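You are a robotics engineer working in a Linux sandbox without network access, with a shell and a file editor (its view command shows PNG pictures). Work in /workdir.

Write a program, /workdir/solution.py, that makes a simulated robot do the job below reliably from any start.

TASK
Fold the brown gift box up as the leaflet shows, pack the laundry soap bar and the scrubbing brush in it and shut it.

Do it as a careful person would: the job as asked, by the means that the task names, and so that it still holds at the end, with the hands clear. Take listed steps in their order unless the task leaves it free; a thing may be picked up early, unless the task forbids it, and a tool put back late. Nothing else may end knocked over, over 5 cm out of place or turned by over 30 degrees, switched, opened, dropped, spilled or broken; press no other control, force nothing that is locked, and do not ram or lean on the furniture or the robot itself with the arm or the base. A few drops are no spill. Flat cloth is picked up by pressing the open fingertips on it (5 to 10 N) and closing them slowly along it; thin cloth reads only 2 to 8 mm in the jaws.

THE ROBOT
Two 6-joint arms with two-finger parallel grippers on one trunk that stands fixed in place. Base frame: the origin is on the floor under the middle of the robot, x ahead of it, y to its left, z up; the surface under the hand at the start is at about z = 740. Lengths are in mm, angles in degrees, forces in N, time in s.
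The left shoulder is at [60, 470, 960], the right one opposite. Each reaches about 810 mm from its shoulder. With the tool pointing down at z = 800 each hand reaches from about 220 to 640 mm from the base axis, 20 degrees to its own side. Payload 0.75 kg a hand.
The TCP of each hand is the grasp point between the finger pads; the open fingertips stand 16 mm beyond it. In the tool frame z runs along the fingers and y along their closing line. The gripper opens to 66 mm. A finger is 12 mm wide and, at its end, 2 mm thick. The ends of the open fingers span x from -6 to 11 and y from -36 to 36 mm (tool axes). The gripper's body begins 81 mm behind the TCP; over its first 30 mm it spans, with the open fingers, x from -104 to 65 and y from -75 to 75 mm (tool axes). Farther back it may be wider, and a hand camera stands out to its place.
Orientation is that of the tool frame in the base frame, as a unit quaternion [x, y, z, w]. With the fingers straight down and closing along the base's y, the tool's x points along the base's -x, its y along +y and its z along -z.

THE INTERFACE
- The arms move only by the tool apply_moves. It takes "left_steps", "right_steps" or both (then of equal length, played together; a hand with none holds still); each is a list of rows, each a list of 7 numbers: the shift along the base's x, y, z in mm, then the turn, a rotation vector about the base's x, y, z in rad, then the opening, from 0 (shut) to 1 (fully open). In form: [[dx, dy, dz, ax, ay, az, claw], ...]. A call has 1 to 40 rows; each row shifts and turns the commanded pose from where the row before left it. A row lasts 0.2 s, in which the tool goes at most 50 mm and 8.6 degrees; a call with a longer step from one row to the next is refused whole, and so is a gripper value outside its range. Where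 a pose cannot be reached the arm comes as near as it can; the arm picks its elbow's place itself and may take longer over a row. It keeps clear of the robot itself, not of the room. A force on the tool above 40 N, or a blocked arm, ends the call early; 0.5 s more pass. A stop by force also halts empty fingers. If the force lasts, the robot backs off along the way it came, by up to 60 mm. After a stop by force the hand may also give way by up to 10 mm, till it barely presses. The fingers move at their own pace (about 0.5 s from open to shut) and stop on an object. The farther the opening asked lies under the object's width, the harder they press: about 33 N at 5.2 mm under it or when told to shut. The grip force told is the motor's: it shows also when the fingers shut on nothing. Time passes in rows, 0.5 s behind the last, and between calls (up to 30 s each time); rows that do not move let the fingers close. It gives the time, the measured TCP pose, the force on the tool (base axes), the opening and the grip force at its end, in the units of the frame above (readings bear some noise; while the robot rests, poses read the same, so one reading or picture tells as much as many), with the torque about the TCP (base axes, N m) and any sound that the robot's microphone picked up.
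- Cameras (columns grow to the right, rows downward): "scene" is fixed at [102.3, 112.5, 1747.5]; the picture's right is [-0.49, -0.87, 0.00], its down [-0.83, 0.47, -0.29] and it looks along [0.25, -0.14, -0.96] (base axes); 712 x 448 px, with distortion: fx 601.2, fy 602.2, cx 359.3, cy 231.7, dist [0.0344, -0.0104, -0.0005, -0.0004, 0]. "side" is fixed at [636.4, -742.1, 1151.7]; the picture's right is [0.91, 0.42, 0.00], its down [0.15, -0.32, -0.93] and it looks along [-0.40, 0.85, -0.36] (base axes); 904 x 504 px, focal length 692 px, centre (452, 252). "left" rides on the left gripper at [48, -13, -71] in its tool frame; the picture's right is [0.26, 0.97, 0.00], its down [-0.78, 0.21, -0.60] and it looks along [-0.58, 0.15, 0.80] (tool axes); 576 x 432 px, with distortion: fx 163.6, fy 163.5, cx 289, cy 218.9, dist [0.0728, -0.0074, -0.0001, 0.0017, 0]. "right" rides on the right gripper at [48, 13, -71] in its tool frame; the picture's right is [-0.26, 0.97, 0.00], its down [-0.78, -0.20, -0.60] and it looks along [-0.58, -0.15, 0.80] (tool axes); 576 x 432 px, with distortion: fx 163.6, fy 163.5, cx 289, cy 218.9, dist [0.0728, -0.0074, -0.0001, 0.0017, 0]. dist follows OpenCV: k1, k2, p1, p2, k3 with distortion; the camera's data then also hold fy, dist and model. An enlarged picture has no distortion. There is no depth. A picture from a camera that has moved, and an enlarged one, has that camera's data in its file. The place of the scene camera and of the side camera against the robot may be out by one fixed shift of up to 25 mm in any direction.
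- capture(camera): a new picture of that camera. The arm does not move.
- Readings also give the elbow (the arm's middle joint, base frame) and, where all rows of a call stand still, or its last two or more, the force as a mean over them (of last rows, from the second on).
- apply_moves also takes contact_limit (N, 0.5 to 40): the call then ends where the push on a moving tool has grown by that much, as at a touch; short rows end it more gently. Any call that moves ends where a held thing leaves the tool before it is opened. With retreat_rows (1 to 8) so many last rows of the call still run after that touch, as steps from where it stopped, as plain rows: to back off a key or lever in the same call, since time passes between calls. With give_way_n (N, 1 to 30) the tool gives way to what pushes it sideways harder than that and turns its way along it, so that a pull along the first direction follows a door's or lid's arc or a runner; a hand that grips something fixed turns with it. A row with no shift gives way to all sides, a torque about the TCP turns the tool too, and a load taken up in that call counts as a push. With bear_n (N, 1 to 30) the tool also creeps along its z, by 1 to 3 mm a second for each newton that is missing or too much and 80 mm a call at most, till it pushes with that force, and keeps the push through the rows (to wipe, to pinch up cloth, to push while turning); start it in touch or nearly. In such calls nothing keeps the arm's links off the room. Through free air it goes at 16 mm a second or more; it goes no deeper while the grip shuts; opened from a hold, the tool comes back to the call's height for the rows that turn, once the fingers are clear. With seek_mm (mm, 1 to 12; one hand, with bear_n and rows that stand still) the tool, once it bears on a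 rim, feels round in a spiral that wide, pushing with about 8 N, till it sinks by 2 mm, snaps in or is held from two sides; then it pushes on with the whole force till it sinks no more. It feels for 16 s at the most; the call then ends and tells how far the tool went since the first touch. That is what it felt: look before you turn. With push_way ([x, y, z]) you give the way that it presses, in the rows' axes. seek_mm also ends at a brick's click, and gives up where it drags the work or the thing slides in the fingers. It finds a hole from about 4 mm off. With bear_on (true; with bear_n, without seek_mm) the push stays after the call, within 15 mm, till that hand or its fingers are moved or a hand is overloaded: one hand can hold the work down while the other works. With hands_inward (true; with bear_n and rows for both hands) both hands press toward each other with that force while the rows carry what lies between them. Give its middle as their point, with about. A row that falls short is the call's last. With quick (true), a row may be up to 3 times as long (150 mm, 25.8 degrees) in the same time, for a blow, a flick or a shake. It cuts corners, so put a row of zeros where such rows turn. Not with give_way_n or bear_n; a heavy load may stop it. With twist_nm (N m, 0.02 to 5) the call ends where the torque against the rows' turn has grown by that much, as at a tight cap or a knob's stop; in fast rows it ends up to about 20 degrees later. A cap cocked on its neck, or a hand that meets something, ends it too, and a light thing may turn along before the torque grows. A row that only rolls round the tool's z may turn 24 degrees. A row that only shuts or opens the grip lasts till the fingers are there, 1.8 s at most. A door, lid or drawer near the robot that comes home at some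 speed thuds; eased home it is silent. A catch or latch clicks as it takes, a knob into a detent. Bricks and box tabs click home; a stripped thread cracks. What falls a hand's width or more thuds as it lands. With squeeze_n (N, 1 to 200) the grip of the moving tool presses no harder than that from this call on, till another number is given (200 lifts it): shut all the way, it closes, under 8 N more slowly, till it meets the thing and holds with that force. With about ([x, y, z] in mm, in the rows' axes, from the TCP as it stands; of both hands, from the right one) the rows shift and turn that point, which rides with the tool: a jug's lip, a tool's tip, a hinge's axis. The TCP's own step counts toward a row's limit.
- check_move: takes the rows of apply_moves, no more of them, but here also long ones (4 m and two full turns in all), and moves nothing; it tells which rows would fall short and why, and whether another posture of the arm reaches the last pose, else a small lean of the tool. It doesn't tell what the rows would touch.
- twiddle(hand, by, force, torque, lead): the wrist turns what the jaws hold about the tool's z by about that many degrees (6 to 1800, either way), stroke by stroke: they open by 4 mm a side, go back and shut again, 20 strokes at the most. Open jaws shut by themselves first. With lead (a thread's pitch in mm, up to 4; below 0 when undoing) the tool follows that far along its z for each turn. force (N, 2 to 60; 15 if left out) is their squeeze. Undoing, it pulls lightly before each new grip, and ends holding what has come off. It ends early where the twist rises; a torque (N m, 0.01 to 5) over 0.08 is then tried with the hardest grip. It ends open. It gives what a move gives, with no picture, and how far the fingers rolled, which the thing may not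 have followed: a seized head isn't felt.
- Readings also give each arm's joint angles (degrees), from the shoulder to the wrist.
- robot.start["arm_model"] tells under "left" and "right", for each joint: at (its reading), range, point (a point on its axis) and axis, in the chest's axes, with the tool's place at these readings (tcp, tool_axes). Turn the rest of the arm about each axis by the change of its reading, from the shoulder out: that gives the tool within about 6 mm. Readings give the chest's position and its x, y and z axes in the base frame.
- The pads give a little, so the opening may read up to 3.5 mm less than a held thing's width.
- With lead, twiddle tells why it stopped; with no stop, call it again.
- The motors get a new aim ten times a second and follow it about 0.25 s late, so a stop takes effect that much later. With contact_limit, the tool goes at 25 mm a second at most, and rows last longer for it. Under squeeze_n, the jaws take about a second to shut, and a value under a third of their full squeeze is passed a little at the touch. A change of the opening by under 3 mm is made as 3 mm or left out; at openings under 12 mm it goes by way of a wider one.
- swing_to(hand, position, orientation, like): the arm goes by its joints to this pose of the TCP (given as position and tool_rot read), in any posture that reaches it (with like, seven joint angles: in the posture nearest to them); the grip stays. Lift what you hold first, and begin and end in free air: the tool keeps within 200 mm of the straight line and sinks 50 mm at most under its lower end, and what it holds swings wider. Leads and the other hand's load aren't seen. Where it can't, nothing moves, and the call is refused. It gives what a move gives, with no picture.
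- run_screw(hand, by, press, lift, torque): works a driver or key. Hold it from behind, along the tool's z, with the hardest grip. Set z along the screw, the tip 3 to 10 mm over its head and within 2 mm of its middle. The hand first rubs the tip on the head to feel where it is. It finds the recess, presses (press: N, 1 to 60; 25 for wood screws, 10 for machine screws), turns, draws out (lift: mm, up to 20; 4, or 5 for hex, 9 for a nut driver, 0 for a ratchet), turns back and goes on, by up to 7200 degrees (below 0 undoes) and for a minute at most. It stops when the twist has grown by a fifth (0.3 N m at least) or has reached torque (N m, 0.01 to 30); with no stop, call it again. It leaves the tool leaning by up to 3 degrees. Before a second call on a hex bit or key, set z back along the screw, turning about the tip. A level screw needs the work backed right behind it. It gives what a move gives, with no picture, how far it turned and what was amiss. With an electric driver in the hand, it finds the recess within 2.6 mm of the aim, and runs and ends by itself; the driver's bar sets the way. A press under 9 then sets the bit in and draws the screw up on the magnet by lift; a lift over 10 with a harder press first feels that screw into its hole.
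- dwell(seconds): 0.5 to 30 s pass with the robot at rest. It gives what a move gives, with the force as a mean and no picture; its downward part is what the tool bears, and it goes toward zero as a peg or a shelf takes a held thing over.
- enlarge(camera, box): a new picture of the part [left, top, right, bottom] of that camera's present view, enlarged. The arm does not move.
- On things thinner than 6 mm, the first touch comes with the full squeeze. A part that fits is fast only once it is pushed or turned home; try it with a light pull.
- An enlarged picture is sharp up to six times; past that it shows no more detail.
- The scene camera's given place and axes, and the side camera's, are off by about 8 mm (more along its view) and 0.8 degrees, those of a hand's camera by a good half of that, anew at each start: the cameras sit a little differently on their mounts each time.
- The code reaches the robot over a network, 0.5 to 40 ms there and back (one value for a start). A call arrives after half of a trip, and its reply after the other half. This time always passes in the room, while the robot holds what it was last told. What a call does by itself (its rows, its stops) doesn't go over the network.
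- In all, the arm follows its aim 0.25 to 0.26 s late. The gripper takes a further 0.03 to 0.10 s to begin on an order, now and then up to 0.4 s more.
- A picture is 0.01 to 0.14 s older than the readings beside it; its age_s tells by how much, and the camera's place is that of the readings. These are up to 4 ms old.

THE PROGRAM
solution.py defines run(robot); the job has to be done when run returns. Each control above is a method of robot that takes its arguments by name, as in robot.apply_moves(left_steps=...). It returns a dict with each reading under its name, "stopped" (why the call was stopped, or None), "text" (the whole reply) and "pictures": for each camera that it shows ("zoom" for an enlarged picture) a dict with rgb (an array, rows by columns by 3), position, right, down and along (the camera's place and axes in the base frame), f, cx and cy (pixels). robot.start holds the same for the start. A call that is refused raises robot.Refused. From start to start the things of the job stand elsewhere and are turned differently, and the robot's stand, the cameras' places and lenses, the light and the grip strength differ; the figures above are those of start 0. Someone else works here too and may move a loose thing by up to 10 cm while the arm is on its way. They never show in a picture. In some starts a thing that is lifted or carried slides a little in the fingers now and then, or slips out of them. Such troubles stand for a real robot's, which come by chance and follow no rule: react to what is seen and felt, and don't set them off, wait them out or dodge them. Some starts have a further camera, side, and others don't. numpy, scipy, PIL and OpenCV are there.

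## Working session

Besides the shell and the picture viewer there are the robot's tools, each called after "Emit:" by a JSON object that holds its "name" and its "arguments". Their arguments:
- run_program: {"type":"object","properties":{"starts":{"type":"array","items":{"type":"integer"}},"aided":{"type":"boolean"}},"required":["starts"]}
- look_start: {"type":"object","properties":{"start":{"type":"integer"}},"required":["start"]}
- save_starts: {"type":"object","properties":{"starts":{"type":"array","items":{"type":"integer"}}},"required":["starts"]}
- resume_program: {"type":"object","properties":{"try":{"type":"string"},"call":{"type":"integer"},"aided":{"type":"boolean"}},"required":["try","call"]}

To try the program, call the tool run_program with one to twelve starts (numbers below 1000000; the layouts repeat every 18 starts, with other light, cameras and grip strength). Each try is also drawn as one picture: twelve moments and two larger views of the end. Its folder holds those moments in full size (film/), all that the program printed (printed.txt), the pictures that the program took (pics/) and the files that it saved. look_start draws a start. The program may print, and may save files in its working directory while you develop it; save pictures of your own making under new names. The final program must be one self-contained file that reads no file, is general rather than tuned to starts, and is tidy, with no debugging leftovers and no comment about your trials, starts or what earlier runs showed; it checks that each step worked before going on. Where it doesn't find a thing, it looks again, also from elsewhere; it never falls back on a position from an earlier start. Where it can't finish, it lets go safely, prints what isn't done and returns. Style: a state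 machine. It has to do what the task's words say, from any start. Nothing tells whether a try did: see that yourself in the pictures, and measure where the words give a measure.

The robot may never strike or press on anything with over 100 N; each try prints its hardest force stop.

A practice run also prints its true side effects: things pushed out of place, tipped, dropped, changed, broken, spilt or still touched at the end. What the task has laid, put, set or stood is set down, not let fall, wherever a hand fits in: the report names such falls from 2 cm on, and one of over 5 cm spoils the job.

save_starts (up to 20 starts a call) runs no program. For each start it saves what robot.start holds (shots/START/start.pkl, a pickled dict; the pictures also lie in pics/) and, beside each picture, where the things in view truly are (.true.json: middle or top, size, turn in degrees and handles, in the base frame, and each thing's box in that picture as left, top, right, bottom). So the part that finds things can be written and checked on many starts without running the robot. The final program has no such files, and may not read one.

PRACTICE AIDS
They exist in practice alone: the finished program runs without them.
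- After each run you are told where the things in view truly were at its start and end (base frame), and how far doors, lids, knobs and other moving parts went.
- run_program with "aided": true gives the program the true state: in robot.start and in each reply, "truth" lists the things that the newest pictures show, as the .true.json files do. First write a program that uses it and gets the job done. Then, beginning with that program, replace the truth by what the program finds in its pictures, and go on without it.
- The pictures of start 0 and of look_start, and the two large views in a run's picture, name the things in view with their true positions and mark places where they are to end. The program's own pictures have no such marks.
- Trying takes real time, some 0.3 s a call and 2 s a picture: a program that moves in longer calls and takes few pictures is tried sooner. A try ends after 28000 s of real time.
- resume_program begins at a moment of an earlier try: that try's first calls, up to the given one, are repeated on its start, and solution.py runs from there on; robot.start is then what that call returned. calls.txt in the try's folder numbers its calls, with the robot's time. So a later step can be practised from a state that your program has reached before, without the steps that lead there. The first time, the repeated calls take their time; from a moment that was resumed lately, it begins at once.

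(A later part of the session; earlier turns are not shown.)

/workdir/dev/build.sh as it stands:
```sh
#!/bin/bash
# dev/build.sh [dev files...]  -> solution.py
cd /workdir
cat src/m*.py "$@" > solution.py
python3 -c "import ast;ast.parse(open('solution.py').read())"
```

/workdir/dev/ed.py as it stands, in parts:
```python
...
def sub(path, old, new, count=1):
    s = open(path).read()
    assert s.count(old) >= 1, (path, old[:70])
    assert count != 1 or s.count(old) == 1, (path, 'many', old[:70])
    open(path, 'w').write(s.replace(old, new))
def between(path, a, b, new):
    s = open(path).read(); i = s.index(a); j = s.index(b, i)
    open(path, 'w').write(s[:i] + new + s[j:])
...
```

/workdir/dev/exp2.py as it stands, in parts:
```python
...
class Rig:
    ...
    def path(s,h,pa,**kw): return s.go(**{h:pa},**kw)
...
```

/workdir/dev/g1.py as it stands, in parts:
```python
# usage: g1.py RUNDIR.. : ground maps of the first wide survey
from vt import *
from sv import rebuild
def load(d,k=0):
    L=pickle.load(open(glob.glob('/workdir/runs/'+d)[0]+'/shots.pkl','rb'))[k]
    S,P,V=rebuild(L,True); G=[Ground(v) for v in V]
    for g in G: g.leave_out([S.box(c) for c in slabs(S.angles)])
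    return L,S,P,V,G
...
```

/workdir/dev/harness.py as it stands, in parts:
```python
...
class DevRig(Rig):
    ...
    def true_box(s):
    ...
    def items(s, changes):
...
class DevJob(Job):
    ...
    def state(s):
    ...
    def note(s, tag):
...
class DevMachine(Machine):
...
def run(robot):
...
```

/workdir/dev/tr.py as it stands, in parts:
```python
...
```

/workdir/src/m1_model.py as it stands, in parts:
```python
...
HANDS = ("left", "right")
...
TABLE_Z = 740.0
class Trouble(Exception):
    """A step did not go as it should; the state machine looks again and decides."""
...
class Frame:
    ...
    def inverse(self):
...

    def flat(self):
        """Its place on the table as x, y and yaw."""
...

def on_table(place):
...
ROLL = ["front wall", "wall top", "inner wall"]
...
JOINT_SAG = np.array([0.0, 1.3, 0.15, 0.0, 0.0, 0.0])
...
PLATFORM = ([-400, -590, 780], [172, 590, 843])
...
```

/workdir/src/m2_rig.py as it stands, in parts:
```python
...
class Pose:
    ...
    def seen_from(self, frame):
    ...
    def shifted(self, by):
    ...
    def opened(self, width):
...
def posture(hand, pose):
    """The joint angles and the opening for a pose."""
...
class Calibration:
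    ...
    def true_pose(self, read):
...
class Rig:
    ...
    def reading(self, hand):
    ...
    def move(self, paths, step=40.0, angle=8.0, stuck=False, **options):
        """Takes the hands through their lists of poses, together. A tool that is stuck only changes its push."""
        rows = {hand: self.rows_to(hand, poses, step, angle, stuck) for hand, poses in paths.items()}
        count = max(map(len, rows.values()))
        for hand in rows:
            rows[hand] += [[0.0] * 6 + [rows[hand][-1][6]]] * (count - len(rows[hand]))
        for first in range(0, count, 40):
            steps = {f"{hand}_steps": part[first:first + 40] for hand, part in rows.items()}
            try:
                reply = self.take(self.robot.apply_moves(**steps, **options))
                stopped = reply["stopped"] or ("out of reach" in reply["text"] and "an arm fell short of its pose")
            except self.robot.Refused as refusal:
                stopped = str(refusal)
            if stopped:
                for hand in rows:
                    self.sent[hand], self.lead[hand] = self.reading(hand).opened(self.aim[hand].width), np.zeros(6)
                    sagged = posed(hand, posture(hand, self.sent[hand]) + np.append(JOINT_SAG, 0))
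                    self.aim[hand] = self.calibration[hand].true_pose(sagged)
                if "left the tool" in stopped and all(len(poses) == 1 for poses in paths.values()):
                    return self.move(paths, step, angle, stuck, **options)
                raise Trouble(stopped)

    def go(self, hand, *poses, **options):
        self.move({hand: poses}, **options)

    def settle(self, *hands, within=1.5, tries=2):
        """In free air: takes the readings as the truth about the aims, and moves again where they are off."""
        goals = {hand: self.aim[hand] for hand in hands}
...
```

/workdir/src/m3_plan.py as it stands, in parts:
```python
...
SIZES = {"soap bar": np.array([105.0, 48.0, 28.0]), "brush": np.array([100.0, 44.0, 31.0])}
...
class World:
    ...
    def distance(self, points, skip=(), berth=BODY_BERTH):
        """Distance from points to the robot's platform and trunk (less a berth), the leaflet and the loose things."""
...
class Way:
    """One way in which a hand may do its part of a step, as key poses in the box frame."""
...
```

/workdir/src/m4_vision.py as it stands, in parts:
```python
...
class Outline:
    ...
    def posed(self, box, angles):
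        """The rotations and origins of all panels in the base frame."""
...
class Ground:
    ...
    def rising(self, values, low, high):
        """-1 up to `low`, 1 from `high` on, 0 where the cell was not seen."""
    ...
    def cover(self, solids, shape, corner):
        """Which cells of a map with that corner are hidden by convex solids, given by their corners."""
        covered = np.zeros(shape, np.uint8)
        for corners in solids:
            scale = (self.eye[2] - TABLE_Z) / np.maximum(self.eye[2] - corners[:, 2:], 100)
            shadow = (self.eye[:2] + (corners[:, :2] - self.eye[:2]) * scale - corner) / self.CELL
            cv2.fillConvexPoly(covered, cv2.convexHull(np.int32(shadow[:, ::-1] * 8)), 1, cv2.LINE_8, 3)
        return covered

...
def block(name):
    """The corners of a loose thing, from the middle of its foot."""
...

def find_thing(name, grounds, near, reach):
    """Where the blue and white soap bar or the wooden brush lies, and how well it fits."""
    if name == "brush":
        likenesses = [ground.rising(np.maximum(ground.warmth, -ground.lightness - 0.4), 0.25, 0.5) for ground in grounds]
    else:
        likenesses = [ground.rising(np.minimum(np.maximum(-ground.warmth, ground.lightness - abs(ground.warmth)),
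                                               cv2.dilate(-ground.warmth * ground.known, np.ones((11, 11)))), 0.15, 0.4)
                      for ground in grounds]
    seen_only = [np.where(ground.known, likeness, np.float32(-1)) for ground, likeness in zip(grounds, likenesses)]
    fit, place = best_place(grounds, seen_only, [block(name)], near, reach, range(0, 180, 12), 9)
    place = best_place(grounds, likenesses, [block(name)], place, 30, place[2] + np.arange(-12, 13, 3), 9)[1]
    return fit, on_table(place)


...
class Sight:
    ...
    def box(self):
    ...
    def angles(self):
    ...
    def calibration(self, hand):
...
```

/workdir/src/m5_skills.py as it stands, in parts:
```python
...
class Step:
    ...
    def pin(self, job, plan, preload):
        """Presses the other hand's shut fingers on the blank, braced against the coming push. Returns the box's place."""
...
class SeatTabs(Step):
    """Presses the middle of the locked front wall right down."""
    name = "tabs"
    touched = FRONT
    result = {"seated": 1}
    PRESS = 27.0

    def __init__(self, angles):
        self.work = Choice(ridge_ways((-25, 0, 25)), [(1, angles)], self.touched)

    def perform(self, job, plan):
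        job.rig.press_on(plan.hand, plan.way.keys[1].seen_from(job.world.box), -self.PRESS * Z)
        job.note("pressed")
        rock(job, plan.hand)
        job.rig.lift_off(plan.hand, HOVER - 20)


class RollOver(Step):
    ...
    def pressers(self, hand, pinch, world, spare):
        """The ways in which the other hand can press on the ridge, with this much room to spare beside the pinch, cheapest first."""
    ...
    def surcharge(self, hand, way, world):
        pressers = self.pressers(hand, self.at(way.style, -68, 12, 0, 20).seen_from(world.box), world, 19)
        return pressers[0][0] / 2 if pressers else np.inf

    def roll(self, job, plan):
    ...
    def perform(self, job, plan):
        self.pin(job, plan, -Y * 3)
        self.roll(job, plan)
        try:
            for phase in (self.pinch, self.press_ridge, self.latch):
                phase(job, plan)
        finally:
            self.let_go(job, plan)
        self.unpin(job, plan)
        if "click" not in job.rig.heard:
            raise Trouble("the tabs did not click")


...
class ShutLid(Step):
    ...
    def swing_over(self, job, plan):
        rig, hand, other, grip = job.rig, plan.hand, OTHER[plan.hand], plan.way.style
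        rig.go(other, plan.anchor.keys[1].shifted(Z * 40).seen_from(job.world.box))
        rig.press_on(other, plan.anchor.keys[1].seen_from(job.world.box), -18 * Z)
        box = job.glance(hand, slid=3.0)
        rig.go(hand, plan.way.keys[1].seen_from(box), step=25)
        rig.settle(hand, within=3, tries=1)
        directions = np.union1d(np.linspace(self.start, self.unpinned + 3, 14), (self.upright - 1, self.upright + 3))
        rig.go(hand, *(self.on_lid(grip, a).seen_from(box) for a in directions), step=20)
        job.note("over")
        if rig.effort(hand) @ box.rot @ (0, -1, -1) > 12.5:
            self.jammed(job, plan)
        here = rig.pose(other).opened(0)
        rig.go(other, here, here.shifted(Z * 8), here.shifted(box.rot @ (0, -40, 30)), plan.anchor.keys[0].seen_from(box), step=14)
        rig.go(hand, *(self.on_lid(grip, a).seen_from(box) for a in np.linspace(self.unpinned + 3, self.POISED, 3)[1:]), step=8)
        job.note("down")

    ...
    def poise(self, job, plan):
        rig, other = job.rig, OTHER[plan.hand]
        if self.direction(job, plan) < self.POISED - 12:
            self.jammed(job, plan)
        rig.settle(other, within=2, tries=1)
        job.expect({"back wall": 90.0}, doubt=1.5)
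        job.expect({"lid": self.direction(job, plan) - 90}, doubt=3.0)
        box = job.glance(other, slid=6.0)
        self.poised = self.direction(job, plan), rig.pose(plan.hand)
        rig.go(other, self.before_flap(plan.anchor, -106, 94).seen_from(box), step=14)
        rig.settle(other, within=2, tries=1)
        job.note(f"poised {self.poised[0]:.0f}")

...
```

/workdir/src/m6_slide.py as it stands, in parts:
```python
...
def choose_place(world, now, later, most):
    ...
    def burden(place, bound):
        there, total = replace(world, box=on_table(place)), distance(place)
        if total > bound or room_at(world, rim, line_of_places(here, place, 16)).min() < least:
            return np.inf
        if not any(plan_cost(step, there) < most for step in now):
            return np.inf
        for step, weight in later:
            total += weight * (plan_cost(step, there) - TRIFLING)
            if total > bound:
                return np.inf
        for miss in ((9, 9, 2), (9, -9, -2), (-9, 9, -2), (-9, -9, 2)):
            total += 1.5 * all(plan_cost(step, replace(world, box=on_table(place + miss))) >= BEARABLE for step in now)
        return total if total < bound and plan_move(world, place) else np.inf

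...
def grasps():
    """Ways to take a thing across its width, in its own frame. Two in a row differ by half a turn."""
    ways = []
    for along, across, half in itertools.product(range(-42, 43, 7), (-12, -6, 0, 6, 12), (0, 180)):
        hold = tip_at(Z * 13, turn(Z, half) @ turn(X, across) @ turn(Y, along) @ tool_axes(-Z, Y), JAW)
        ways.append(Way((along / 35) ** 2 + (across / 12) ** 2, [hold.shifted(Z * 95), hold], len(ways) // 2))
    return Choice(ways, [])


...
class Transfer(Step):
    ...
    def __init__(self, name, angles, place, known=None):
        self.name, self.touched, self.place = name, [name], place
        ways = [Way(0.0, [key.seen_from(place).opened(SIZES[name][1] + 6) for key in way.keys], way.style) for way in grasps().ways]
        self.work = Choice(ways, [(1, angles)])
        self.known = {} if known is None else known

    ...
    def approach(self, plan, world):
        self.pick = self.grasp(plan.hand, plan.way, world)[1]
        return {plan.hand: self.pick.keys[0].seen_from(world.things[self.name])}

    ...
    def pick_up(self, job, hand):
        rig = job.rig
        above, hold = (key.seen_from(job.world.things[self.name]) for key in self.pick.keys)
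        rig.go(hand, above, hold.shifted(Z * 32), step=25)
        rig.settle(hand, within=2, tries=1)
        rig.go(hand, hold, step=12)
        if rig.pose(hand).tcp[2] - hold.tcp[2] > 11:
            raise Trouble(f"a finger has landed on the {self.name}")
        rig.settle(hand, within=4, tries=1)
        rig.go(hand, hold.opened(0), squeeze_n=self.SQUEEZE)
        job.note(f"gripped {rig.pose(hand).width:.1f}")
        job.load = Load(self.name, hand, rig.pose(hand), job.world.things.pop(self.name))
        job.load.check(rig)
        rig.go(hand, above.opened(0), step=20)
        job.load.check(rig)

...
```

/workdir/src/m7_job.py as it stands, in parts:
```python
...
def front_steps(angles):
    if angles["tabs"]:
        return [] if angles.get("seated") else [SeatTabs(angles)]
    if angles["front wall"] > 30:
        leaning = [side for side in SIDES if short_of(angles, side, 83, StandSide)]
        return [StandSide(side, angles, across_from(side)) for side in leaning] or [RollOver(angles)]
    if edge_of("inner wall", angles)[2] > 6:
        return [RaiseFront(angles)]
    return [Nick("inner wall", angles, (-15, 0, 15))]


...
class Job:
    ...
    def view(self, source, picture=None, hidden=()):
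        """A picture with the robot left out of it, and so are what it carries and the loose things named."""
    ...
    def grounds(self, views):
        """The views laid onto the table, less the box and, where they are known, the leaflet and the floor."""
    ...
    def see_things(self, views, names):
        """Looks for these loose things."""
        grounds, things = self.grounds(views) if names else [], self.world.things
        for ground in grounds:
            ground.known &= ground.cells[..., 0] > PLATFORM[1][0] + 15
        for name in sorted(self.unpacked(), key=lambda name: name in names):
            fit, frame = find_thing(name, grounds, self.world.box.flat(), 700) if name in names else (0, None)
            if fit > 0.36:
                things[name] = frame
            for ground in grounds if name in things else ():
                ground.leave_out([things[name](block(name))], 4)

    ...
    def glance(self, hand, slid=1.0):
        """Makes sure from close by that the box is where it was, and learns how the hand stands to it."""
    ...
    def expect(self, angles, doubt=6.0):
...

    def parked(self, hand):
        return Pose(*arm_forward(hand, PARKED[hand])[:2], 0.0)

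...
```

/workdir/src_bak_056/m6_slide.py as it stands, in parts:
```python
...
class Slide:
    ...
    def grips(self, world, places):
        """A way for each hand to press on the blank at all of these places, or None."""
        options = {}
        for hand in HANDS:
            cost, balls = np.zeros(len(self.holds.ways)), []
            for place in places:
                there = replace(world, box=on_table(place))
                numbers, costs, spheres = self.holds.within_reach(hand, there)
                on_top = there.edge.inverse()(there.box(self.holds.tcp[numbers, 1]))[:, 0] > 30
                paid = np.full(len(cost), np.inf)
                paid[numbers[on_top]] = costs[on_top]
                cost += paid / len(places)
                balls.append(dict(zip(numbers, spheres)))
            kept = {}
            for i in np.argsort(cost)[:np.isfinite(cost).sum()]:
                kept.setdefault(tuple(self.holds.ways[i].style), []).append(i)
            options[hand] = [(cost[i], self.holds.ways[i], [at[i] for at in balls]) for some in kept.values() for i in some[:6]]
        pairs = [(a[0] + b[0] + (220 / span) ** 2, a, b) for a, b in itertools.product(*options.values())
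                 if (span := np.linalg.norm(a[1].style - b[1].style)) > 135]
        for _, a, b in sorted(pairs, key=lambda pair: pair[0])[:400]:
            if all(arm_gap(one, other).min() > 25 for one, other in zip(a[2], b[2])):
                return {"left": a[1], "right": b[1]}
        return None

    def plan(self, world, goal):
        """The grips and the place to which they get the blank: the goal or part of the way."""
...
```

```bash
cd /workdir; sed -n '/^CHAINS/,$p' src/m4_vision.py
```

```text
CHAINS = {"wall top": ([], []), "back wall": ([], []),
          "inner wall": (ROLL[1:], [(part * bend, bend - part * bend) for bend in range(0, 181, 5) for part in (0.1, 0.3, 0.5)]),
          "lid": (LID[:2], [(back, lid) for back in range(0, 91, 6) for lid in np.arange(-5, 48 if back < 90 else 96, 2.5)])}


class Sight:
    """A Kalman filter over the box's place, its creases, and how the arms and the cameras truly stand."""
    PART = {"box": slice(0, 3), "angles": slice(3, 17), "left": slice(17, 35), "right": slice(35, 53), "scene": slice(53, 59)}
    DRIFT = np.concatenate([[0.3, 0.3, 0.1], np.full(14, 0.5), Calibration.DRIFT, Calibration.DRIFT, [0.3] * 3, [0.01] * 3])

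    def __init__(self):
        self.state = np.zeros(len(self.DRIFT))
        self.cov = np.diag(np.concatenate([self.DRIFT[:17], Calibration.SPREAD, Calibration.SPREAD, [14] * 3, [0.6] * 3]) ** 2)

    @property
    def box(self):
        return on_table(self.state[:3])

    @property
    def angles(self):
        return dict(zip(CREASES, self.state[self.PART["angles"]].tolist()))

    def calibration(self, hand):
        return Calibration(hand, self.state[self.PART[hand]])

    def assume(self, index, values, spreads):
        """Forgets what was known of a part of the state, and takes these values for it."""
        index = np.atleast_1d(np.arange(len(self.state))[index])
        self.state[index], self.cov[index], self.cov[:, index] = values, 0, 0
        self.cov[index, index] = np.square(spreads)

    def loosen(self, slid):
        self.cov[:3, :3] += np.diag([slid, slid, slid / 2.5]) ** 2

    def assume_angle(self, name, angle, spread):
        self.assume(3 + CREASES.index(name), angle, spread)

    def camera(self, view, change=0.0):
        values = self.state[self.PART[view.source]] + change
        if view.source not in HANDS:
            return nudged(view.given, values)
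        calibration = Calibration(view.source, values)
        return calibration.camera(calibration.true_pose(view.reading))

    def camera_twists(self, view):
        steps = np.eye(len(self.state[self.PART[view.source]])) * 0.05
        return np.array([twist(self.camera(view), self.camera(view, step)) for step in steps]).T / 0.05

    def box_twists(self, rots, origins):
        """How a unit of each of the box's coordinates, and a degree of each crease, move what they carry."""
        points, axes = (np.array(part)[..., None] for part in zip(*map(crease_axis, CREASES)))
        points = np.vstack([self.box.origin, (rots[1:] @ points)[..., 0] + origins[1:]])
        axes = np.radians(np.vstack([Z, (rots[1:] @ axes)[..., 0]]))
        return np.vstack([np.eye(6)[:2], np.hstack([np.cross(points, axes), axes])]).T

    def refine(self, views, among=None, rounds=7):
        """Takes in what the views show of the contours of the panels, looking ever closer round where they should be."""
        start, prior = self.state.copy(), self.cov + np.diag(self.DRIFT ** 2)
        firmness, cov = np.linalg.inv(prior), 0.0
        twists = [self.camera_twists(view) for view in views]
        for width in 0.55 ** np.arange(rounds):
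            posed_panels, found = OUTLINE.posed(self.box, self.angles), []
            box_twists = self.box_twists(*posed_panels)
            for view, camera_twists in zip(views, twists):
                view.camera = self.camera(view)
                contours = OUTLINE.contours(view, *posed_panels, among)
                wrenches = np.hstack([contours.across, np.cross(contours.middle, contours.across)])
                rows = np.zeros((len(wrenches), len(start)))
                rows[:, :17] = wrenches @ box_twists
                rows[:, 3:17] *= OUTLINE.carries[contours.panel]
                rows[:, self.PART[view.source]] = -wrenches @ camera_twists
                doubt = np.sqrt((rows @ (prior * width ** 2 + cov) * rows).sum(1))
                offsets, sure = contours.offsets(view, doubt * contours.scale + 1.2)
                noise = (0.6 / contours.scale) ** 2 + np.where(contours.bare, 0.6, 1.5) ** 2 + (doubt / 4) ** 2
                found.append((rows, offsets, sure, noise))
            rows, offsets, sure, noise = map(np.concatenate, zip(*found))
            weights = sure / noise
            for _ in range(5):
                cov = np.linalg.inv(firmness + rows.T @ (rows * weights[:, None]))
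                change = cov @ (rows.T @ (weights * offsets) - firmness @ (self.state - start))
                weights = sure / (noise + (offsets - rows @ change) ** 2)
            self.state = self.state + change
        self.cov = cov
        for view in views:
            view.camera = self.camera(view)

    def support(self, views, angles, among=None, slack=1.0):
        """For each panel, how much speaks for its contours on balance, and how much of them is in view."""
        posed_panels, sums = OUTLINE.posed(self.box, angles), np.zeros((2, len(PANELS)))
        for view in views:
            contours = OUTLINE.contours(view, *posed_panels, among)
            sums += [np.bincount(contours.panel, part, len(PANELS)) for part in contours.support(view, slack)]
        return sums

    def see_fingers(self, view):
        """Finds how a hand's camera sits on its mount from the dark outlines of the open fingers."""
        corners = np.array([(FINGER_OUTLINE + Y * view.reading.width / 2) * (1, finger, 1) for finger in (1, -1)])
        points = corners[:, :-1, None] + np.diff(corners, axis=1)[:, :, None] * np.linspace(0.2, 0.8, 6)[:, None]
        values, firmness = np.zeros(6), np.diag(Calibration.SPREAD[Calibration.MOUNT] ** -2)

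        def pixels(mount):
            view.camera = Calibration(view.source, np.append(np.zeros(12), mount)).mount
            return view.project(points)

        for reach in (22, 9, 7, 5, 5):
            at = pixels(values)
            out = unit(at[:, :, -1] - at[:, :, 0])[:, :, None, ::-1] * (1, -1)
            out = out * np.sign(((at - at[:, ::2].mean((1, 2))[:, None, None]) * out).sum(-1).mean(-1))[..., None, None]
            steps = np.arange(-reach, reach, 0.5)
            light = view.sample(at[..., None, :] + steps[:, None] * out[..., None, :])[..., 1]
            rise = light[..., 4:] - light[..., :-4]
            near = abs(steps - steps[rise.argmax(-1) + 2][..., None] - 0.5) < 3
            slope = np.maximum(np.gradient(np.exp(light), axis=-1), 0) * near + 1e-9
            offsets, sure = (slope @ steps / slope.sum(-1)).ravel(), rise.max(-1) > 0.5
            sure[:, 1] &= reach < 8
            rows = np.array([((pixels(values + step) - at) * out).sum(-1).ravel() for step in np.eye(6) * 0.1]).T / 0.1
            change = np.zeros(6)
            for misfit in (20, reach / 3, reach / 6, reach / 6):
                weights = 2 * sure.ravel() / (1 + ((offsets - rows @ change) / misfit) ** 2)
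                cov = np.linalg.inv(firmness + rows.T @ (rows * weights[:, None]))
                change = cov @ (rows.T @ (weights * offsets) - firmness @ values)
            values = values + change
        mount = slice(self.PART[view.source].stop - 6, self.PART[view.source].stop)
        self.assume(mount, values, 0)
        self.cov[mount, mount] = 1.5 * cov
        view.camera = self.camera(view)

    def search_box(self, views, near, reach, turn_by):
        """Looks for the box all over a part of the table."""
        grounds = [Ground(view) for view in views]
        likenesses = [ground.rising(ground.warmth, 0.2, 0.45) for ground in grounds]
        yaws = near[2] + np.arange(-turn_by, turn_by + 1, 5)
        self.assume(self.PART["box"], best_place(grounds, likenesses, slabs(self.angles), near, reach, yaws, 14)[1], (8, 8, 2.5))

    def agreement(self, views, among=None):
        """From -1 to 1, how well the views show the box as it is taken to be."""
        support, weight = self.support(views, self.angles, among).sum(1)
        return support / (weight + 4)

    def try_refine(self, views, among=None, doubt=0.0, least=0.35):
        """Refines, but goes back to what was known before if the views do not agree with the outcome.

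        What has been learnt of an arm holds less well in a new posture; `doubt` says by how many mm.
        """
        before = self.state.copy(), self.cov.copy()
        for hand in {view.source for view in views} & set(HANDS):
            index = self.PART[hand].start + np.arange(3, 9)
            self.cov[index, index] += (doubt * np.array([0.13, 0.13, 0.13, 1, 1, 1])) ** 2
        self.refine(views, among)
        if self.agreement(views, among) > least:
            return True
        self.state, self.cov = before
        for view in views:
            view.camera = self.camera(view)
        return False

    def merit(self, views, angles, among):
        """How well the views show the box with these angles, by the contours of some panels and by its silhouette."""
        solids = [*map(self.box, slabs(angles))]
        return self.support(views, angles, among, 1.5)[0].sum() + sum(view.filling(solids) for view in views) / 300

    def scan(self, views, among, names, choices, margin):
        """Takes that one of these settings of some creases which the views show best, by a margin over the present one."""
        angles = self.angles
        choices = np.vstack([[angles[name] for name in names], choices])
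        scores = np.array([self.merit(views, {**angles, **dict(zip(names, choice))}, among) for choice in choices])
        best = np.argmax(scores - margin * np.minimum(abs(choices - choices[0]).sum(1) / 15, 1))
        if best:
            for name, angle in zip(names, choices[best]):
                self.assume_angle(name, angle, 3.0)

    def track(self, views, doubtful):
        """Finds the box in new views, and the angles of the creases named and of any others that do not fit."""
        def carried(creases):
            return OUTLINE.carries[:, np.isin(CREASES, list(creases))].any(1)

        place = self.state[:3].copy()
        self.loosen(5.0)
        for reach, turn_by in ((40, 15), (170, 45), (500, 180), (None, None)):
            if self.try_refine(views, ~carried(doubtful), doubt=1.5):
                break
            if reach is None:
                self.assume(self.PART["box"], place, (5, 5, 2.5))
                raise Trouble("the box is not to be seen")
            self.search_box(views, place, reach, turn_by)
        for name in CREASES:
            names, choices = CHAINS.get(name, ([name], np.arange(-48 if name in EARS else 0, 121, 3)[:, None]))
            among = carried(names) & ~carried(other for other in doubtful if name in lineage(other)[1:])
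            support, weight = self.support(views, self.angles, among, 1.5).sum(1)
            if names and (set(names) & set(doubtful) or support < 0.2 * weight - 1):
                self.scan(views, among, names, choices, 1.5 if name in doubtful else 5.0)
        if not self.try_refine(views):
            raise Trouble("the box does not look as it should")
```

```bash
cd /workdir/dev; for a in "073_start39 697 702" "073_start47 702 707"; do python3 tr.py $a | grep -v "gift" | grep -v "^    {'stopped': None}" | sed "s/'size': \[[^]]*\], //" | cut -c1-200 | grep -E "soap|stopped" | tail -8; done; grep -E "TROUBLE" ../runs/073_start{38,39,47}/printed.txt | cut -c1-200 | grep -v ridge; sed -n '/^class Step/,/^class Nick/p' ../src/m5_skills.py
```

```text
699 {'name': 'undry soap bar', 'centre': [600.0, -263.0, 754.0], 'yaw': 159.0, 'tilt': 0}
    {'stopped': None, 'left_position': [311.9, 415.5, 1065.5], 'right_position': [602.6, -261.7, 767.8], 'right_width': 47.7}
700 {'name': 'undry soap bar', 'centre': [600.0, -262.0, 754.0], 'yaw': 157.0, 'tilt': 0}
    {'stopped': 'stopped in row 5 (right hand): the held thing left the tool; the commanded pose is now the measured one', 'left_position': [311.9, 415.4, 1065.5], 'right_position': [604.5, -258.8, 86
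701 {'name': 'undry soap bar', 'centre': [600.0, -262.0, 754.0], 'yaw': 157.0, 'tilt': 0}
    {'stopped': None, 'left_position': [311.9, 415.4, 1065.5], 'right_position': [604.3, -261.9, 872.0], 'right_width': 0.0}
702 {'name': 'undry soap bar', 'centre': [600.0, -262.0, 754.0], 'yaw': 157.0, 'tilt': 0}
    {'stopped': None, 'left_position': [311.9, 415.4, 1065.5], 'right_position': [606.6, -262.0, 881.6], 'right_width': 14.0}
704 {'name': 'undry soap bar', 'centre': [389.0, -378.0, 754.0], 'yaw': 16.0, 'tilt': 0}
    {'stopped': None, 'left_position': [314.5, 414.7, 1057.6], 'right_position': [391.2, -378.4, 769.9], 'right_width': 47.6}
705 {'name': 'undry soap bar', 'centre': [390.0, -378.0, 754.0], 'yaw': 15.0, 'tilt': 0}
    {'stopped': 'stopped in row 5 (right hand): the held thing left the tool; the commanded pose is now the measured one', 'left_position': [314.5, 414.7, 1057.6], 'right_position': [391.1, -377.7, 85
706 {'name': 'undry soap bar', 'centre': [390.0, -378.0, 754.0], 'yaw': 15.0, 'tilt': 0}
    {'stopped': None, 'left_position': [314.5, 414.7, 1057.6], 'right_position': [393.3, -378.7, 870.4], 'right_width': 0.0}
707 {'name': 'undry soap bar', 'centre': [390.0, -378.0, 754.0], 'yaw': 15.0, 'tilt': 0}
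    {'stopped': None, 'left_position': [314.5, 414.7, 1057.6], 'right_position': [398.2, -378.0, 879.6], 'right_width': 14.0}
../runs/073_start38/printed.txt:   TROUBLE the brush is not between the fingers t=13 #11 (441,229,59) 
../runs/073_start38/printed.txt:   TROUBLE the inner wall did not come upright t=727 #561 (501,111,178) fw=52 wt=42 iw=65 bw=0.0 l=-0.0 ls=88
../runs/073_start38/printed.txt:   TROUBLE the inner wall did not come upright t=803 #611 (511,-112,3) fw=52 wt=40 iw=65 bw=-0.0 l=-0.0
../runs/073_start38/printed.txt:   TROUBLE stopped in row 1 (left hand): the force on the tool passed its limit at 40 N (the readings are from after the  t=895 #670 (435,-60,4) wt=91 iw=88 bw=-0.0
../runs/073_start39/printed.txt:   TROUBLE the soap bar is not between the fingers t=987 #701 (395,6,-38)  p bar=600,-262,754,157,0
../runs/073_start47/printed.txt:   TROUBLE the soap bar is not between the fingers t=966 #706 (363,-9,-151)  p bar=390,-378,754,15,0
class Step:
    """Something that one hand does to the box, mostly while the other hand pins the blank to the table."""
    touched = ()
    anchors = None
    push = 5.0
    result = {}

    def surcharge(self, hand, way, world):
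        """What a way costs beyond its own poses."""
        return 0.0

    def worked(self, angles):
        return all(angles[name] > 0.45 * angle for name, angle in self.result.items() if angle > 0)

    def approach(self, plan, world):
        """The poses from which the hands begin."""
        goals = {plan.hand: plan.way.keys[0].seen_from(world.box)}
        if plan.anchor:
            goals[OTHER[plan.hand]] = plan.anchor.keys[0].seen_from(world.box)
        return goals

    def look(self, job, plan):
        job.glance(OTHER[plan.hand] if plan.anchor else plan.hand)

    def anchor_cost(self, way, spots):
        """An anchor off the line of the push lets the blank swing round."""
        torque = self.push * abs(spots @ self.hinge.along - way.style.offset) / 1000
        return np.where(torque < 0.75, (torque / 0.45) ** 2, np.inf)

    def pin(self, job, plan, preload):
        """Presses the other hand's shut fingers on the blank, braced against the coming push. Returns the box's place."""
        hand, box = OTHER[plan.hand], job.world.box
        job.rig.press_on(hand, plan.anchor.keys[-1].seen_from(box), box.rot @ preload - ANCHOR_PRESS * Z)
        return job.glance(plan.hand, slid=3.0)

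    def unpin(self, job, plan):
        job.rig.lift_off(OTHER[plan.hand], HOVER - 20)


@dataclass
class Grip:
    """How the working finger stands to a crease."""
    finger: int
    offset: float
    rot: np.ndarray
    lean: float = 0.0
    top: float = 0.0


class Nick(Step):
```

```bash
cd /workdir; cat > dev/e74.py <<'E'
import sys; sys.path.insert(0,'/workdir/dev')
from ed import *
# a stop frees both arms
sub(R,'''            if stopped:
                for hand in rows:
                    self.sent[hand], self.lead[hand] = self.reading(hand).opened(self.aim[hand].width), np.zeros(6)
                    sagged = posed(hand, posture(hand, self.sent[hand]) + np.append(JOINT_SAG, 0))
                    self.aim[hand] = self.calibration[hand].true_pose(sagged)
                if "left the tool" in stopped and all(len(poses) == 1 for poses in paths.values()):
                    return self.move(paths, step, angle, stuck, **options)
                raise Trouble(stopped)
''','''            if stopped:
                aims = {hand: [aim] for hand, aim in self.aim.items()}
                self.slacken()
                if "left the tool" in stopped and all(len(poses) == 1 for poses in paths.values()):
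                    return self.move(aims, step, angle, stuck, **options)
                raise Trouble(stopped)

    def slacken(self):
        """After a stop, both arms are commanded to where they stand."""
        for hand in HANDS:
            self.sent[hand], self.lead[hand] = self.reading(hand).opened(self.aim[hand].width), np.zeros(6)
            sagged = posed(hand, posture(hand, self.sent[hand]) + np.append(JOINT_SAG, 0))
            self.aim[hand] = self.calibration[hand].true_pose(sagged)
''')
# the front wall
sub(K,"return pressers[0][0] / 2 if pressers else np.inf","return pressers[0][0] / 2 if pressers and pressers[0][0] < 3.5 else np.inf")
sub(K,'''        self.pin(job, plan, -Y * 3)
        self.roll(job, plan)
''','''        job.expect({"seated": 0})
        self.pin(job, plan, -Y * 3)
        self.roll(job, plan)
''')
sub(K,'"""Presses the middle of the locked front wall right down."""','"""Presses the middle of the rolled front wall right down."""')
sub(J,'''    if angles["tabs"]:
        return [] if angles.get("seated") else [SeatTabs(angles)]
''','''    if sum(angles[name] for name in ROLL) > 250 and not angles.get("seated"):
        return [SeatTabs(angles)]
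    if angles["tabs"]:
        return []
''')
# the lid
sub(K,"plan.anchor.keys[1].seen_from(job.world.box), -18 * Z)","plan.anchor.keys[1].seen_from(job.world.box), -14 * Z)")
sub(K,'''        box = job.glance(other, slid=6.0)
        self.poised''','''        before, box = job.world.box, job.glance(other, slid=6.0)
        if np.linalg.norm(box.origin - before.origin) > 16:
            raise Trouble("the box has slid away from under the hand")
        self.poised''')
sub(S,'''        there, total = replace(world, box=on_table(place)), distance(place)
''','''        there = replace(world, box=on_table(place))
        total = distance(place) + turnable * max(0, 140 - world.edge.inverse()(there.box.origin)[0]) / 40
''')
# loose things
sub(V,"np.maximum(self.eye[2] - corners[:, 2:], 100)","np.maximum(self.eye[2] - corners[:, 2:], (self.eye[2] - TABLE_Z) / 3)")
between(V,'def find_thing(','    seen_only =','''def likeness_of(name, ground):
    """From -1 to 1, how much each cell looks like the wooden brush, or like the blue and white soap bar."""
    if name == "brush":
        return ground.rising(np.maximum(ground.warmth, -ground.lightness - 0.4), 0.25, 0.5)
    blue_nearby = cv2.dilate(-ground.warmth * ground.known, np.ones((11, 11)))
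    return ground.rising(np.minimum(np.maximum(-ground.warmth, ground.lightness - abs(ground.warmth)), blue_nearby), 0.15, 0.4)


def find_thing(name, grounds, near, reach):
    """Where a loose thing lies, and how well it fits."""
    likenesses = [likeness_of(name, ground) for ground in grounds]
''')
sub(J,'''            ground.known &= ground.cells[..., 0] > PLATFORM[1][0] + 15
''','''            steep = np.linalg.norm(ground.cells - ground.eye[:2], axis=-1) < 1.8 * (ground.eye[2] - TABLE_Z)
            ground.known &= steep & (ground.cells[..., 0] > PLATFORM[1][0] + 15)
''')
sub(J,'''    def parked(self, hand):''','''    def make_sure_of(self, name, hand):
        """A last look before the fingers come down round a loose thing."""
        ground, = self.grounds([self.view(hand)])
        core = self.world.things[name](block(name) * (0.75, 0.75, 1))
        cells = ground.known & (ground.cover([core], ground.SHAPE, ground.CORNER) > 0)
        self.note(f"sure {likeness_of(name, ground)[cells].sum() / (cells.sum() + 1):.2f} of {cells.sum()}")
        if likeness_of(name, ground)[cells].sum() < 0.15 * cells.sum():
            del self.world.things[name]
            raise Trouble(f"the {name} has been moved")

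    def parked(self, hand):''')
sub(S,'''        ways.append(Way((along / 35) ** 2 + (across / 12) ** 2, [hold.shifted(Z * 95), hold], len(ways) // 2))
''','''        viewpoint = hold.shifted(Z * 95 - hold.rot[:, 2] * (65, 0, 0))
        ways.append(Way((along / 35) ** 2 + (across / 12) ** 2, [hold.shifted(Z * 95), hold, viewpoint], len(ways) // 2))
''')
sub(S,"opened(SIZES[name][1] + 6) for key in way.keys], way.style) for way in grasps().ways]","opened(SIZES[name][1] + 6) for key in way.keys[:2]], way.style) for way in grasps().ways]")
sub(S,"return {plan.hand: self.pick.keys[0].seen_from(world.things[self.name])}","return {plan.hand: self.pick.keys[2].seen_from(world.things[self.name])}")
sub(S,'''        above, hold = (key.seen_from(job.world.things[self.name]) for key in self.pick.keys)
        rig.go(hand, above, hold.shifted(Z * 32), step=25)
        rig.settle(hand, within=2, tries=1)
''','''        above, hold, _ = (key.seen_from(job.world.things[self.name]) for key in self.pick.keys)
        rig.go(hand, hold.shifted(Z * 60), hold.shifted(Z * 36), step=25)
        rig.settle(hand, within=2, tries=1)
        job.make_sure_of(self.name, hand)
''')
sub(S,"rig.go(hand, hold.opened(0), squeeze_n=self.SQUEEZE)","rig.go(hand, rig.aim[hand].opened(0), squeeze_n=self.SQUEEZE)")
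E
python3 dev/e74.py && cat dev/ed.py dev/final.sh && grep -n "^ROLL\|^FRONT\|^RIDGE\|^LID \|^LID=" src/*.py; grep -n "def note" -A3 src/*.py; sed -n '/^def find_thing/,/^def twist/p' src/m4_vision.py
```

```text
import re
def sub(path, old, new, count=1):
    s = open(path).read()
    assert s.count(old) >= 1, (path, old[:70])
    assert count != 1 or s.count(old) == 1, (path, 'many', old[:70])
    open(path, 'w').write(s.replace(old, new))
def between(path, a, b, new):
    s = open(path).read(); i = s.index(a); j = s.index(b, i)
    open(path, 'w').write(s[:i] + new + s[j:])
R, P, K, S, J = ['/workdir/src/' + n for n in ('m2_rig.py', 'm3_plan.py', 'm5_skills.py', 'm6_slide.py', 'm7_job.py')]
V, M = '/workdir/src/m4_vision.py', '/workdir/src/m8_states.py'
#!/bin/bash
# the program without the dev notes
cd /workdir; cat src/m*.py | grep -v '^ *job\.note(' | grep -v '^ *if note: note(' | sed 's/, note=job\.note//; s/, note=None//' > solution.py
python3 -c "import solution" && ! grep -n 'note[(=]' solution.py | grep -v note_trouble
src/m1_model.py:146:ROLL = ["front wall", "wall top", "inner wall"]
src/m1_model.py:147:LID = ["back wall", "lid", "lid flap", *WINGS]
src/m5_skills.py:350:RIDGE = np.array([0.0, -71.0, 61.0])
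src/m5_skills.py:351:FRONT = [*ROLL, *EARS[:2]]
src/m8_states.py:78:    def note_trouble(self, trouble):
src/m8_states.py-79-        self.troubles[self.task] += 1
src/m8_states.py-80-        self.last_trouble = trouble
src/m8_states.py-81-
def find_thing(name, grounds, near, reach):
    """Where a loose thing lies, and how well it fits."""
    likenesses = [likeness_of(name, ground) for ground in grounds]
    seen_only = [np.where(ground.known, likeness, np.float32(-1)) for ground, likeness in zip(grounds, likenesses)]
    fit, place = best_place(grounds, seen_only, [block(name)], near, reach, range(0, 180, 12), 9)
    place = best_place(grounds, likenesses, [block(name)], place, 30, place[2] + np.arange(-12, 13, 3), 9)[1]
    return fit, on_table(place)


def twist(before, after):
```

```bash
cd /workdir; sed -i "s/grep -v '^ \*job\\\\.note('/grep -v '^ *\\\\(job\\\\|self\\\\)\\\\.note('/" dev/final.sh; cat dev/final.sh; cat > dev/t74.py <<'E'

# injected troubles, by layout
def once(cls, name, before=None):
    real = getattr(cls, name); state = []
    def wrapped(self, job, plan):
        if not state:
            state.append(1); print('   INJECT', name)
            return before(self, job, plan, real) if before else (_ for _ in ()).throw(Trouble('injected in ' + name))
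        return real(self, job, plan)
    setattr(cls, name, wrapped)
def short_stops(self, job, plan, real):
    return itertools.islice(real(self, job, plan), 3)
def main(job):
    x, y, _ = job.rig.true_box().flat(); DevMachine.MOST_TROUBLES = 5
    near = lambda a, b: abs(x - a) + abs(y - b) < 6
    if near(335, 76) or near(358, 32) or near(353, 105): once(RollOver, 'press_ridge')
    if near(335, 76) or near(358, 32): once(ShutLid, 'poise')
    if near(353, 105): once(ShutLid, 'stops', short_stops)
    DevMachine(job).run()
E
dev/build.sh dev/harness.py dev/t74.py; python3 -c "import solution"; cd dev; timeout 400 python3 dry3.py 49 2 4 2>&1 | tail -12 | cut -c1-250
```

```text
#!/bin/bash
# the program without the dev notes
cd /workdir; cat src/m*.py | grep -v '^ *\(job\|self\)\.note(' | grep -v '^ *if note: note(' | sed 's/, note=job\.note//; s/, note=None//' > solution.py
python3 -c "import solution" && ! grep -n 'note[(=]' solution.py | grep -v note_trouble
Traceback (most recent call last):
  File "/workdir/dev/dry3.py", line 35, in <module>
    t=time.time(); j=Dry(i); m=M(j); m.state=m.task=State.CLEAR; m.run(); print(i,f'{time.time()-t:.0f}s',' '.join(j.out),flush=True)
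                     ~~~^^^
  File "/workdir/dev/dry3.py", line 12, in __init__
    else: s.world=dry.world_of(i)
                  ~~~~~~~~~~~~^^^
  File "/workdir/dev/dry.py", line 7, in world_of
    r=ROOMS[i]; return World(on_table(r['box']),on_table(r['edge']),on_table(r['leaflet']),{k:on_table(v) for k,v in r['things'].items()},{**{k:0.0 for k in CREASES},'tabs':0,'soap bar':0,'brush':0},(-530,530))
      ~~~~~^^^
KeyError: 49
```

```bash
cd /workdir/dev; sed -n 5,36p dry3.py | cut -c1-220; (timeout 500 python3 dry3.py 13 4 9 2>&1 | cut -c1-700 > /tmp/a.txt &) ; timeout 500 python3 dry3.py 2 17 7 2>&1 | cut -c1-700; sleep 20; cat /tmp/a.txt
```

```text
class Dry(Job):
    def __init__(s,i):
        s.done={'tabs':0,'soap bar':0,'brush':0}; s.out=[]; s.G=None; s.load=None
        if glob.glob(f'/workdir/runs/067_start{i}'):
            L,S,P,V,G=load(f'067_start{i}'); near=S.box.flat(); e,ends=find_table(G); lf=find_leaflet(G,e,near)[1]
            s.world=World(S.box,e,lf,{},{**dict.fromkeys(CREASES,0.),**s.done},ends); print('corner',I(e((0,ends[0],0))[:2]),ends); s.G=Job.grounds(s,V)
            s.world.things={n:find_thing(n,s.G,near,700)[1] for n in SIZES}
        else: s.world=dry.world_of(i)
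    def survey(s,wide=False): return None
    def grounds(s,v):
        for g in s.G: g.leave_out([f(block(n)) for n,f in s.world.things.items()])
        return s.G
    def carry_out(s,step,plan):
        w=s.world; tag=f"{type(step).__name__[0]}{''.join(x[0] for x in step.name.split())}{plan.cost:.0f}"
        w.angles={**w.angles,**step.result}
        if isinstance(step,Pack): del w.things[step.name]; s.done[step.name]=1
        elif isinstance(step,Transfer): w.things[step.name]=w.box@step.place; tag=f"Park-{step.name[:2]}({I(w.things[step.name].flat())}){plan.cost:.0f}"
        elif isinstance(step,Carry): w.box=on_table(step.places[-1]); tag=f'[C {I(w.box.flat())} {plan.cost:.0f}]'
        elif isinstance(step,Drag) and step.name=='box': w.box=on_table(w.box.flat()+step.shift); tag=f'[D {I(w.box.flat())} {plan.cost:.0f}]'
        elif isinstance(step,Drag): w.things[step.name]=Frame(np.eye(3),step.shift)@w.things[step.name]; tag=f'Fetch-{step.name[:2]}({I(w.things[step.name].flat())}){plan.cost:.0f}'
        s.out.append(tag)
    def withdraw(s): pass
class M(Machine):
    MOST_TROUBLES=0
    def check(s): return s.onward()
    def note_trouble(s,e):
        super().note_trouble(e)
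        if not isinstance(e,Trouble): raise e
if __name__=='__main__':
    for i in map(int,sys.argv[1:]):
        t=time.time(); j=Dry(i); m=M(j); m.state=m.task=State.CLEAR; m.run(); print(i,f'{time.time()-t:.0f}s',' '.join(j.out),flush=True)
corner 631,-371 (np.int64(-708), np.int64(16))
The box is folded, packed and shut.
2 103s Park-br(640,-288,17)0 Fetch-so(544,-76,165)1 Park-so(656,-192,-5)2 Nls0 Nrs0 [D 420,40,59 0] Frs0 Fls1 Trbe2 Tlfe2 Tlbe3 Sls0 [C 458,60,162 0] Trfe2 Srs1 Niw1 Rfw1 [C 413,-30,9 2] Riw2 St0 Nlf0 Nrlw1 Frlw3 Flf3 [C 548,-30,45 1] Nllw1 Fllw2 [C 412,30,-18 1] Rbw2 Pb0 Psb2 Sl1
corner 617,-362 (np.int64(-692), np.int64(-80))
The box is folded, packed and shut.
17 96s Park-so(624,-288,18)0 Park-br(656,-192,-5)2 Nls0 Nrs0 Frs2 Fls3 [C 435,0,0 0] Tlfe2 Tlbe2 Sls1 Trfe4 [C 345,90,27 1] Trbe2 Srs1 Niw2 Rfw0 Riw3 St0 Nrlw1 Nlf2 [C 548,-90,36 1] Frlw1 Nllw1 Flf1 Fllw2 [C 412,30,-18 0] Rbw2 Psb1 Pb2 Sl1
The box is folded, packed and shut.
7 130s Nls0 [D 360,100,-2 0] Nrs1 Frs4 [C 390,30,-90 2] Fls1 Tlbe3 Trfe3 Tlfe3 Sls0 Trbe4 Srs0 [C 413,0,-9 0] Niw0 Rfw1 Riw2 St0 Nlf0 Nllw1 Nrlw4 [C 570,-120,36 0] Fllw1 Flf2 Frlw2 [C 413,0,-27 0] Rbw2 Psb0 Pb1 Sl2
corner 622,-368 (np.int64(-700), np.int64(-332))
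The box is folded, packed and shut.
13 61s Park-so(624,-288,18)0 Nls0 Fls2 [C 435,90,-162 1] Nrs0 Frs3 Trbe2 Tlfe3 [C 367,60,153 1] Tlbe2 Sls1 Trfe3 [C 413,60,-153 1] Srs1 Niw0 Rfw1 Riw2 St0 Nlf1 [C 491,-45,94 1] [C 525,-90,45 0] Nrlw1 Frlw0 Flf2 [C 525,-60,36 0] Nllw1 Fllw3 [C 367,60,-9 1] Rbw2 Psb1 Pb1 Sl1
The box is folded, packed and shut.
4 73s [D 520,10,4 0] Nls2 Fls3 [C 457,0,45 1] Nrs1 Frs1 Tlfe2 Trbe2 [C 457,0,-36 1] Trfe2 Srs2 Tlbe2 Sls0 Niw1 Rfw1 Riw3 St0 Nlf1 [C 615,240,108 2] Nrlw1 Frlw2 Nllw2 Fllw3 Flf3 [C 457,0,-27 2] Rbw3 Pb1 Psb1 Sl2
corner 690,-430 (np.int64(-792), np.int64(-208))
The box is folded, packed and shut.
9 80s Park-so(688,-304,15)2 Nrs0 Frs1 Nls1 Fls2 Tlbe4 [C 367,90,63 0] Trbe2 Tlfe3 Sls0 Trfe4 Srs1 [C 480,-60,18 0] Niw1 Rfw1 [C 436,-60,-0 0] Riw2 St0 Nlf0 Nllw1 Nrlw3 Flf3 [C 570,-60,45 1] Frlw0 Fllw2 [C 390,30,-18 1] Rbw2 Psb2 Fetch-br(580,-172,123)3 Pb2 Sl1
```

```bash
cd /workdir; dev/build.sh dev/harness.py dev/t74.py; python3 -c "import solution; print('ok')"
```

```text
ok
```

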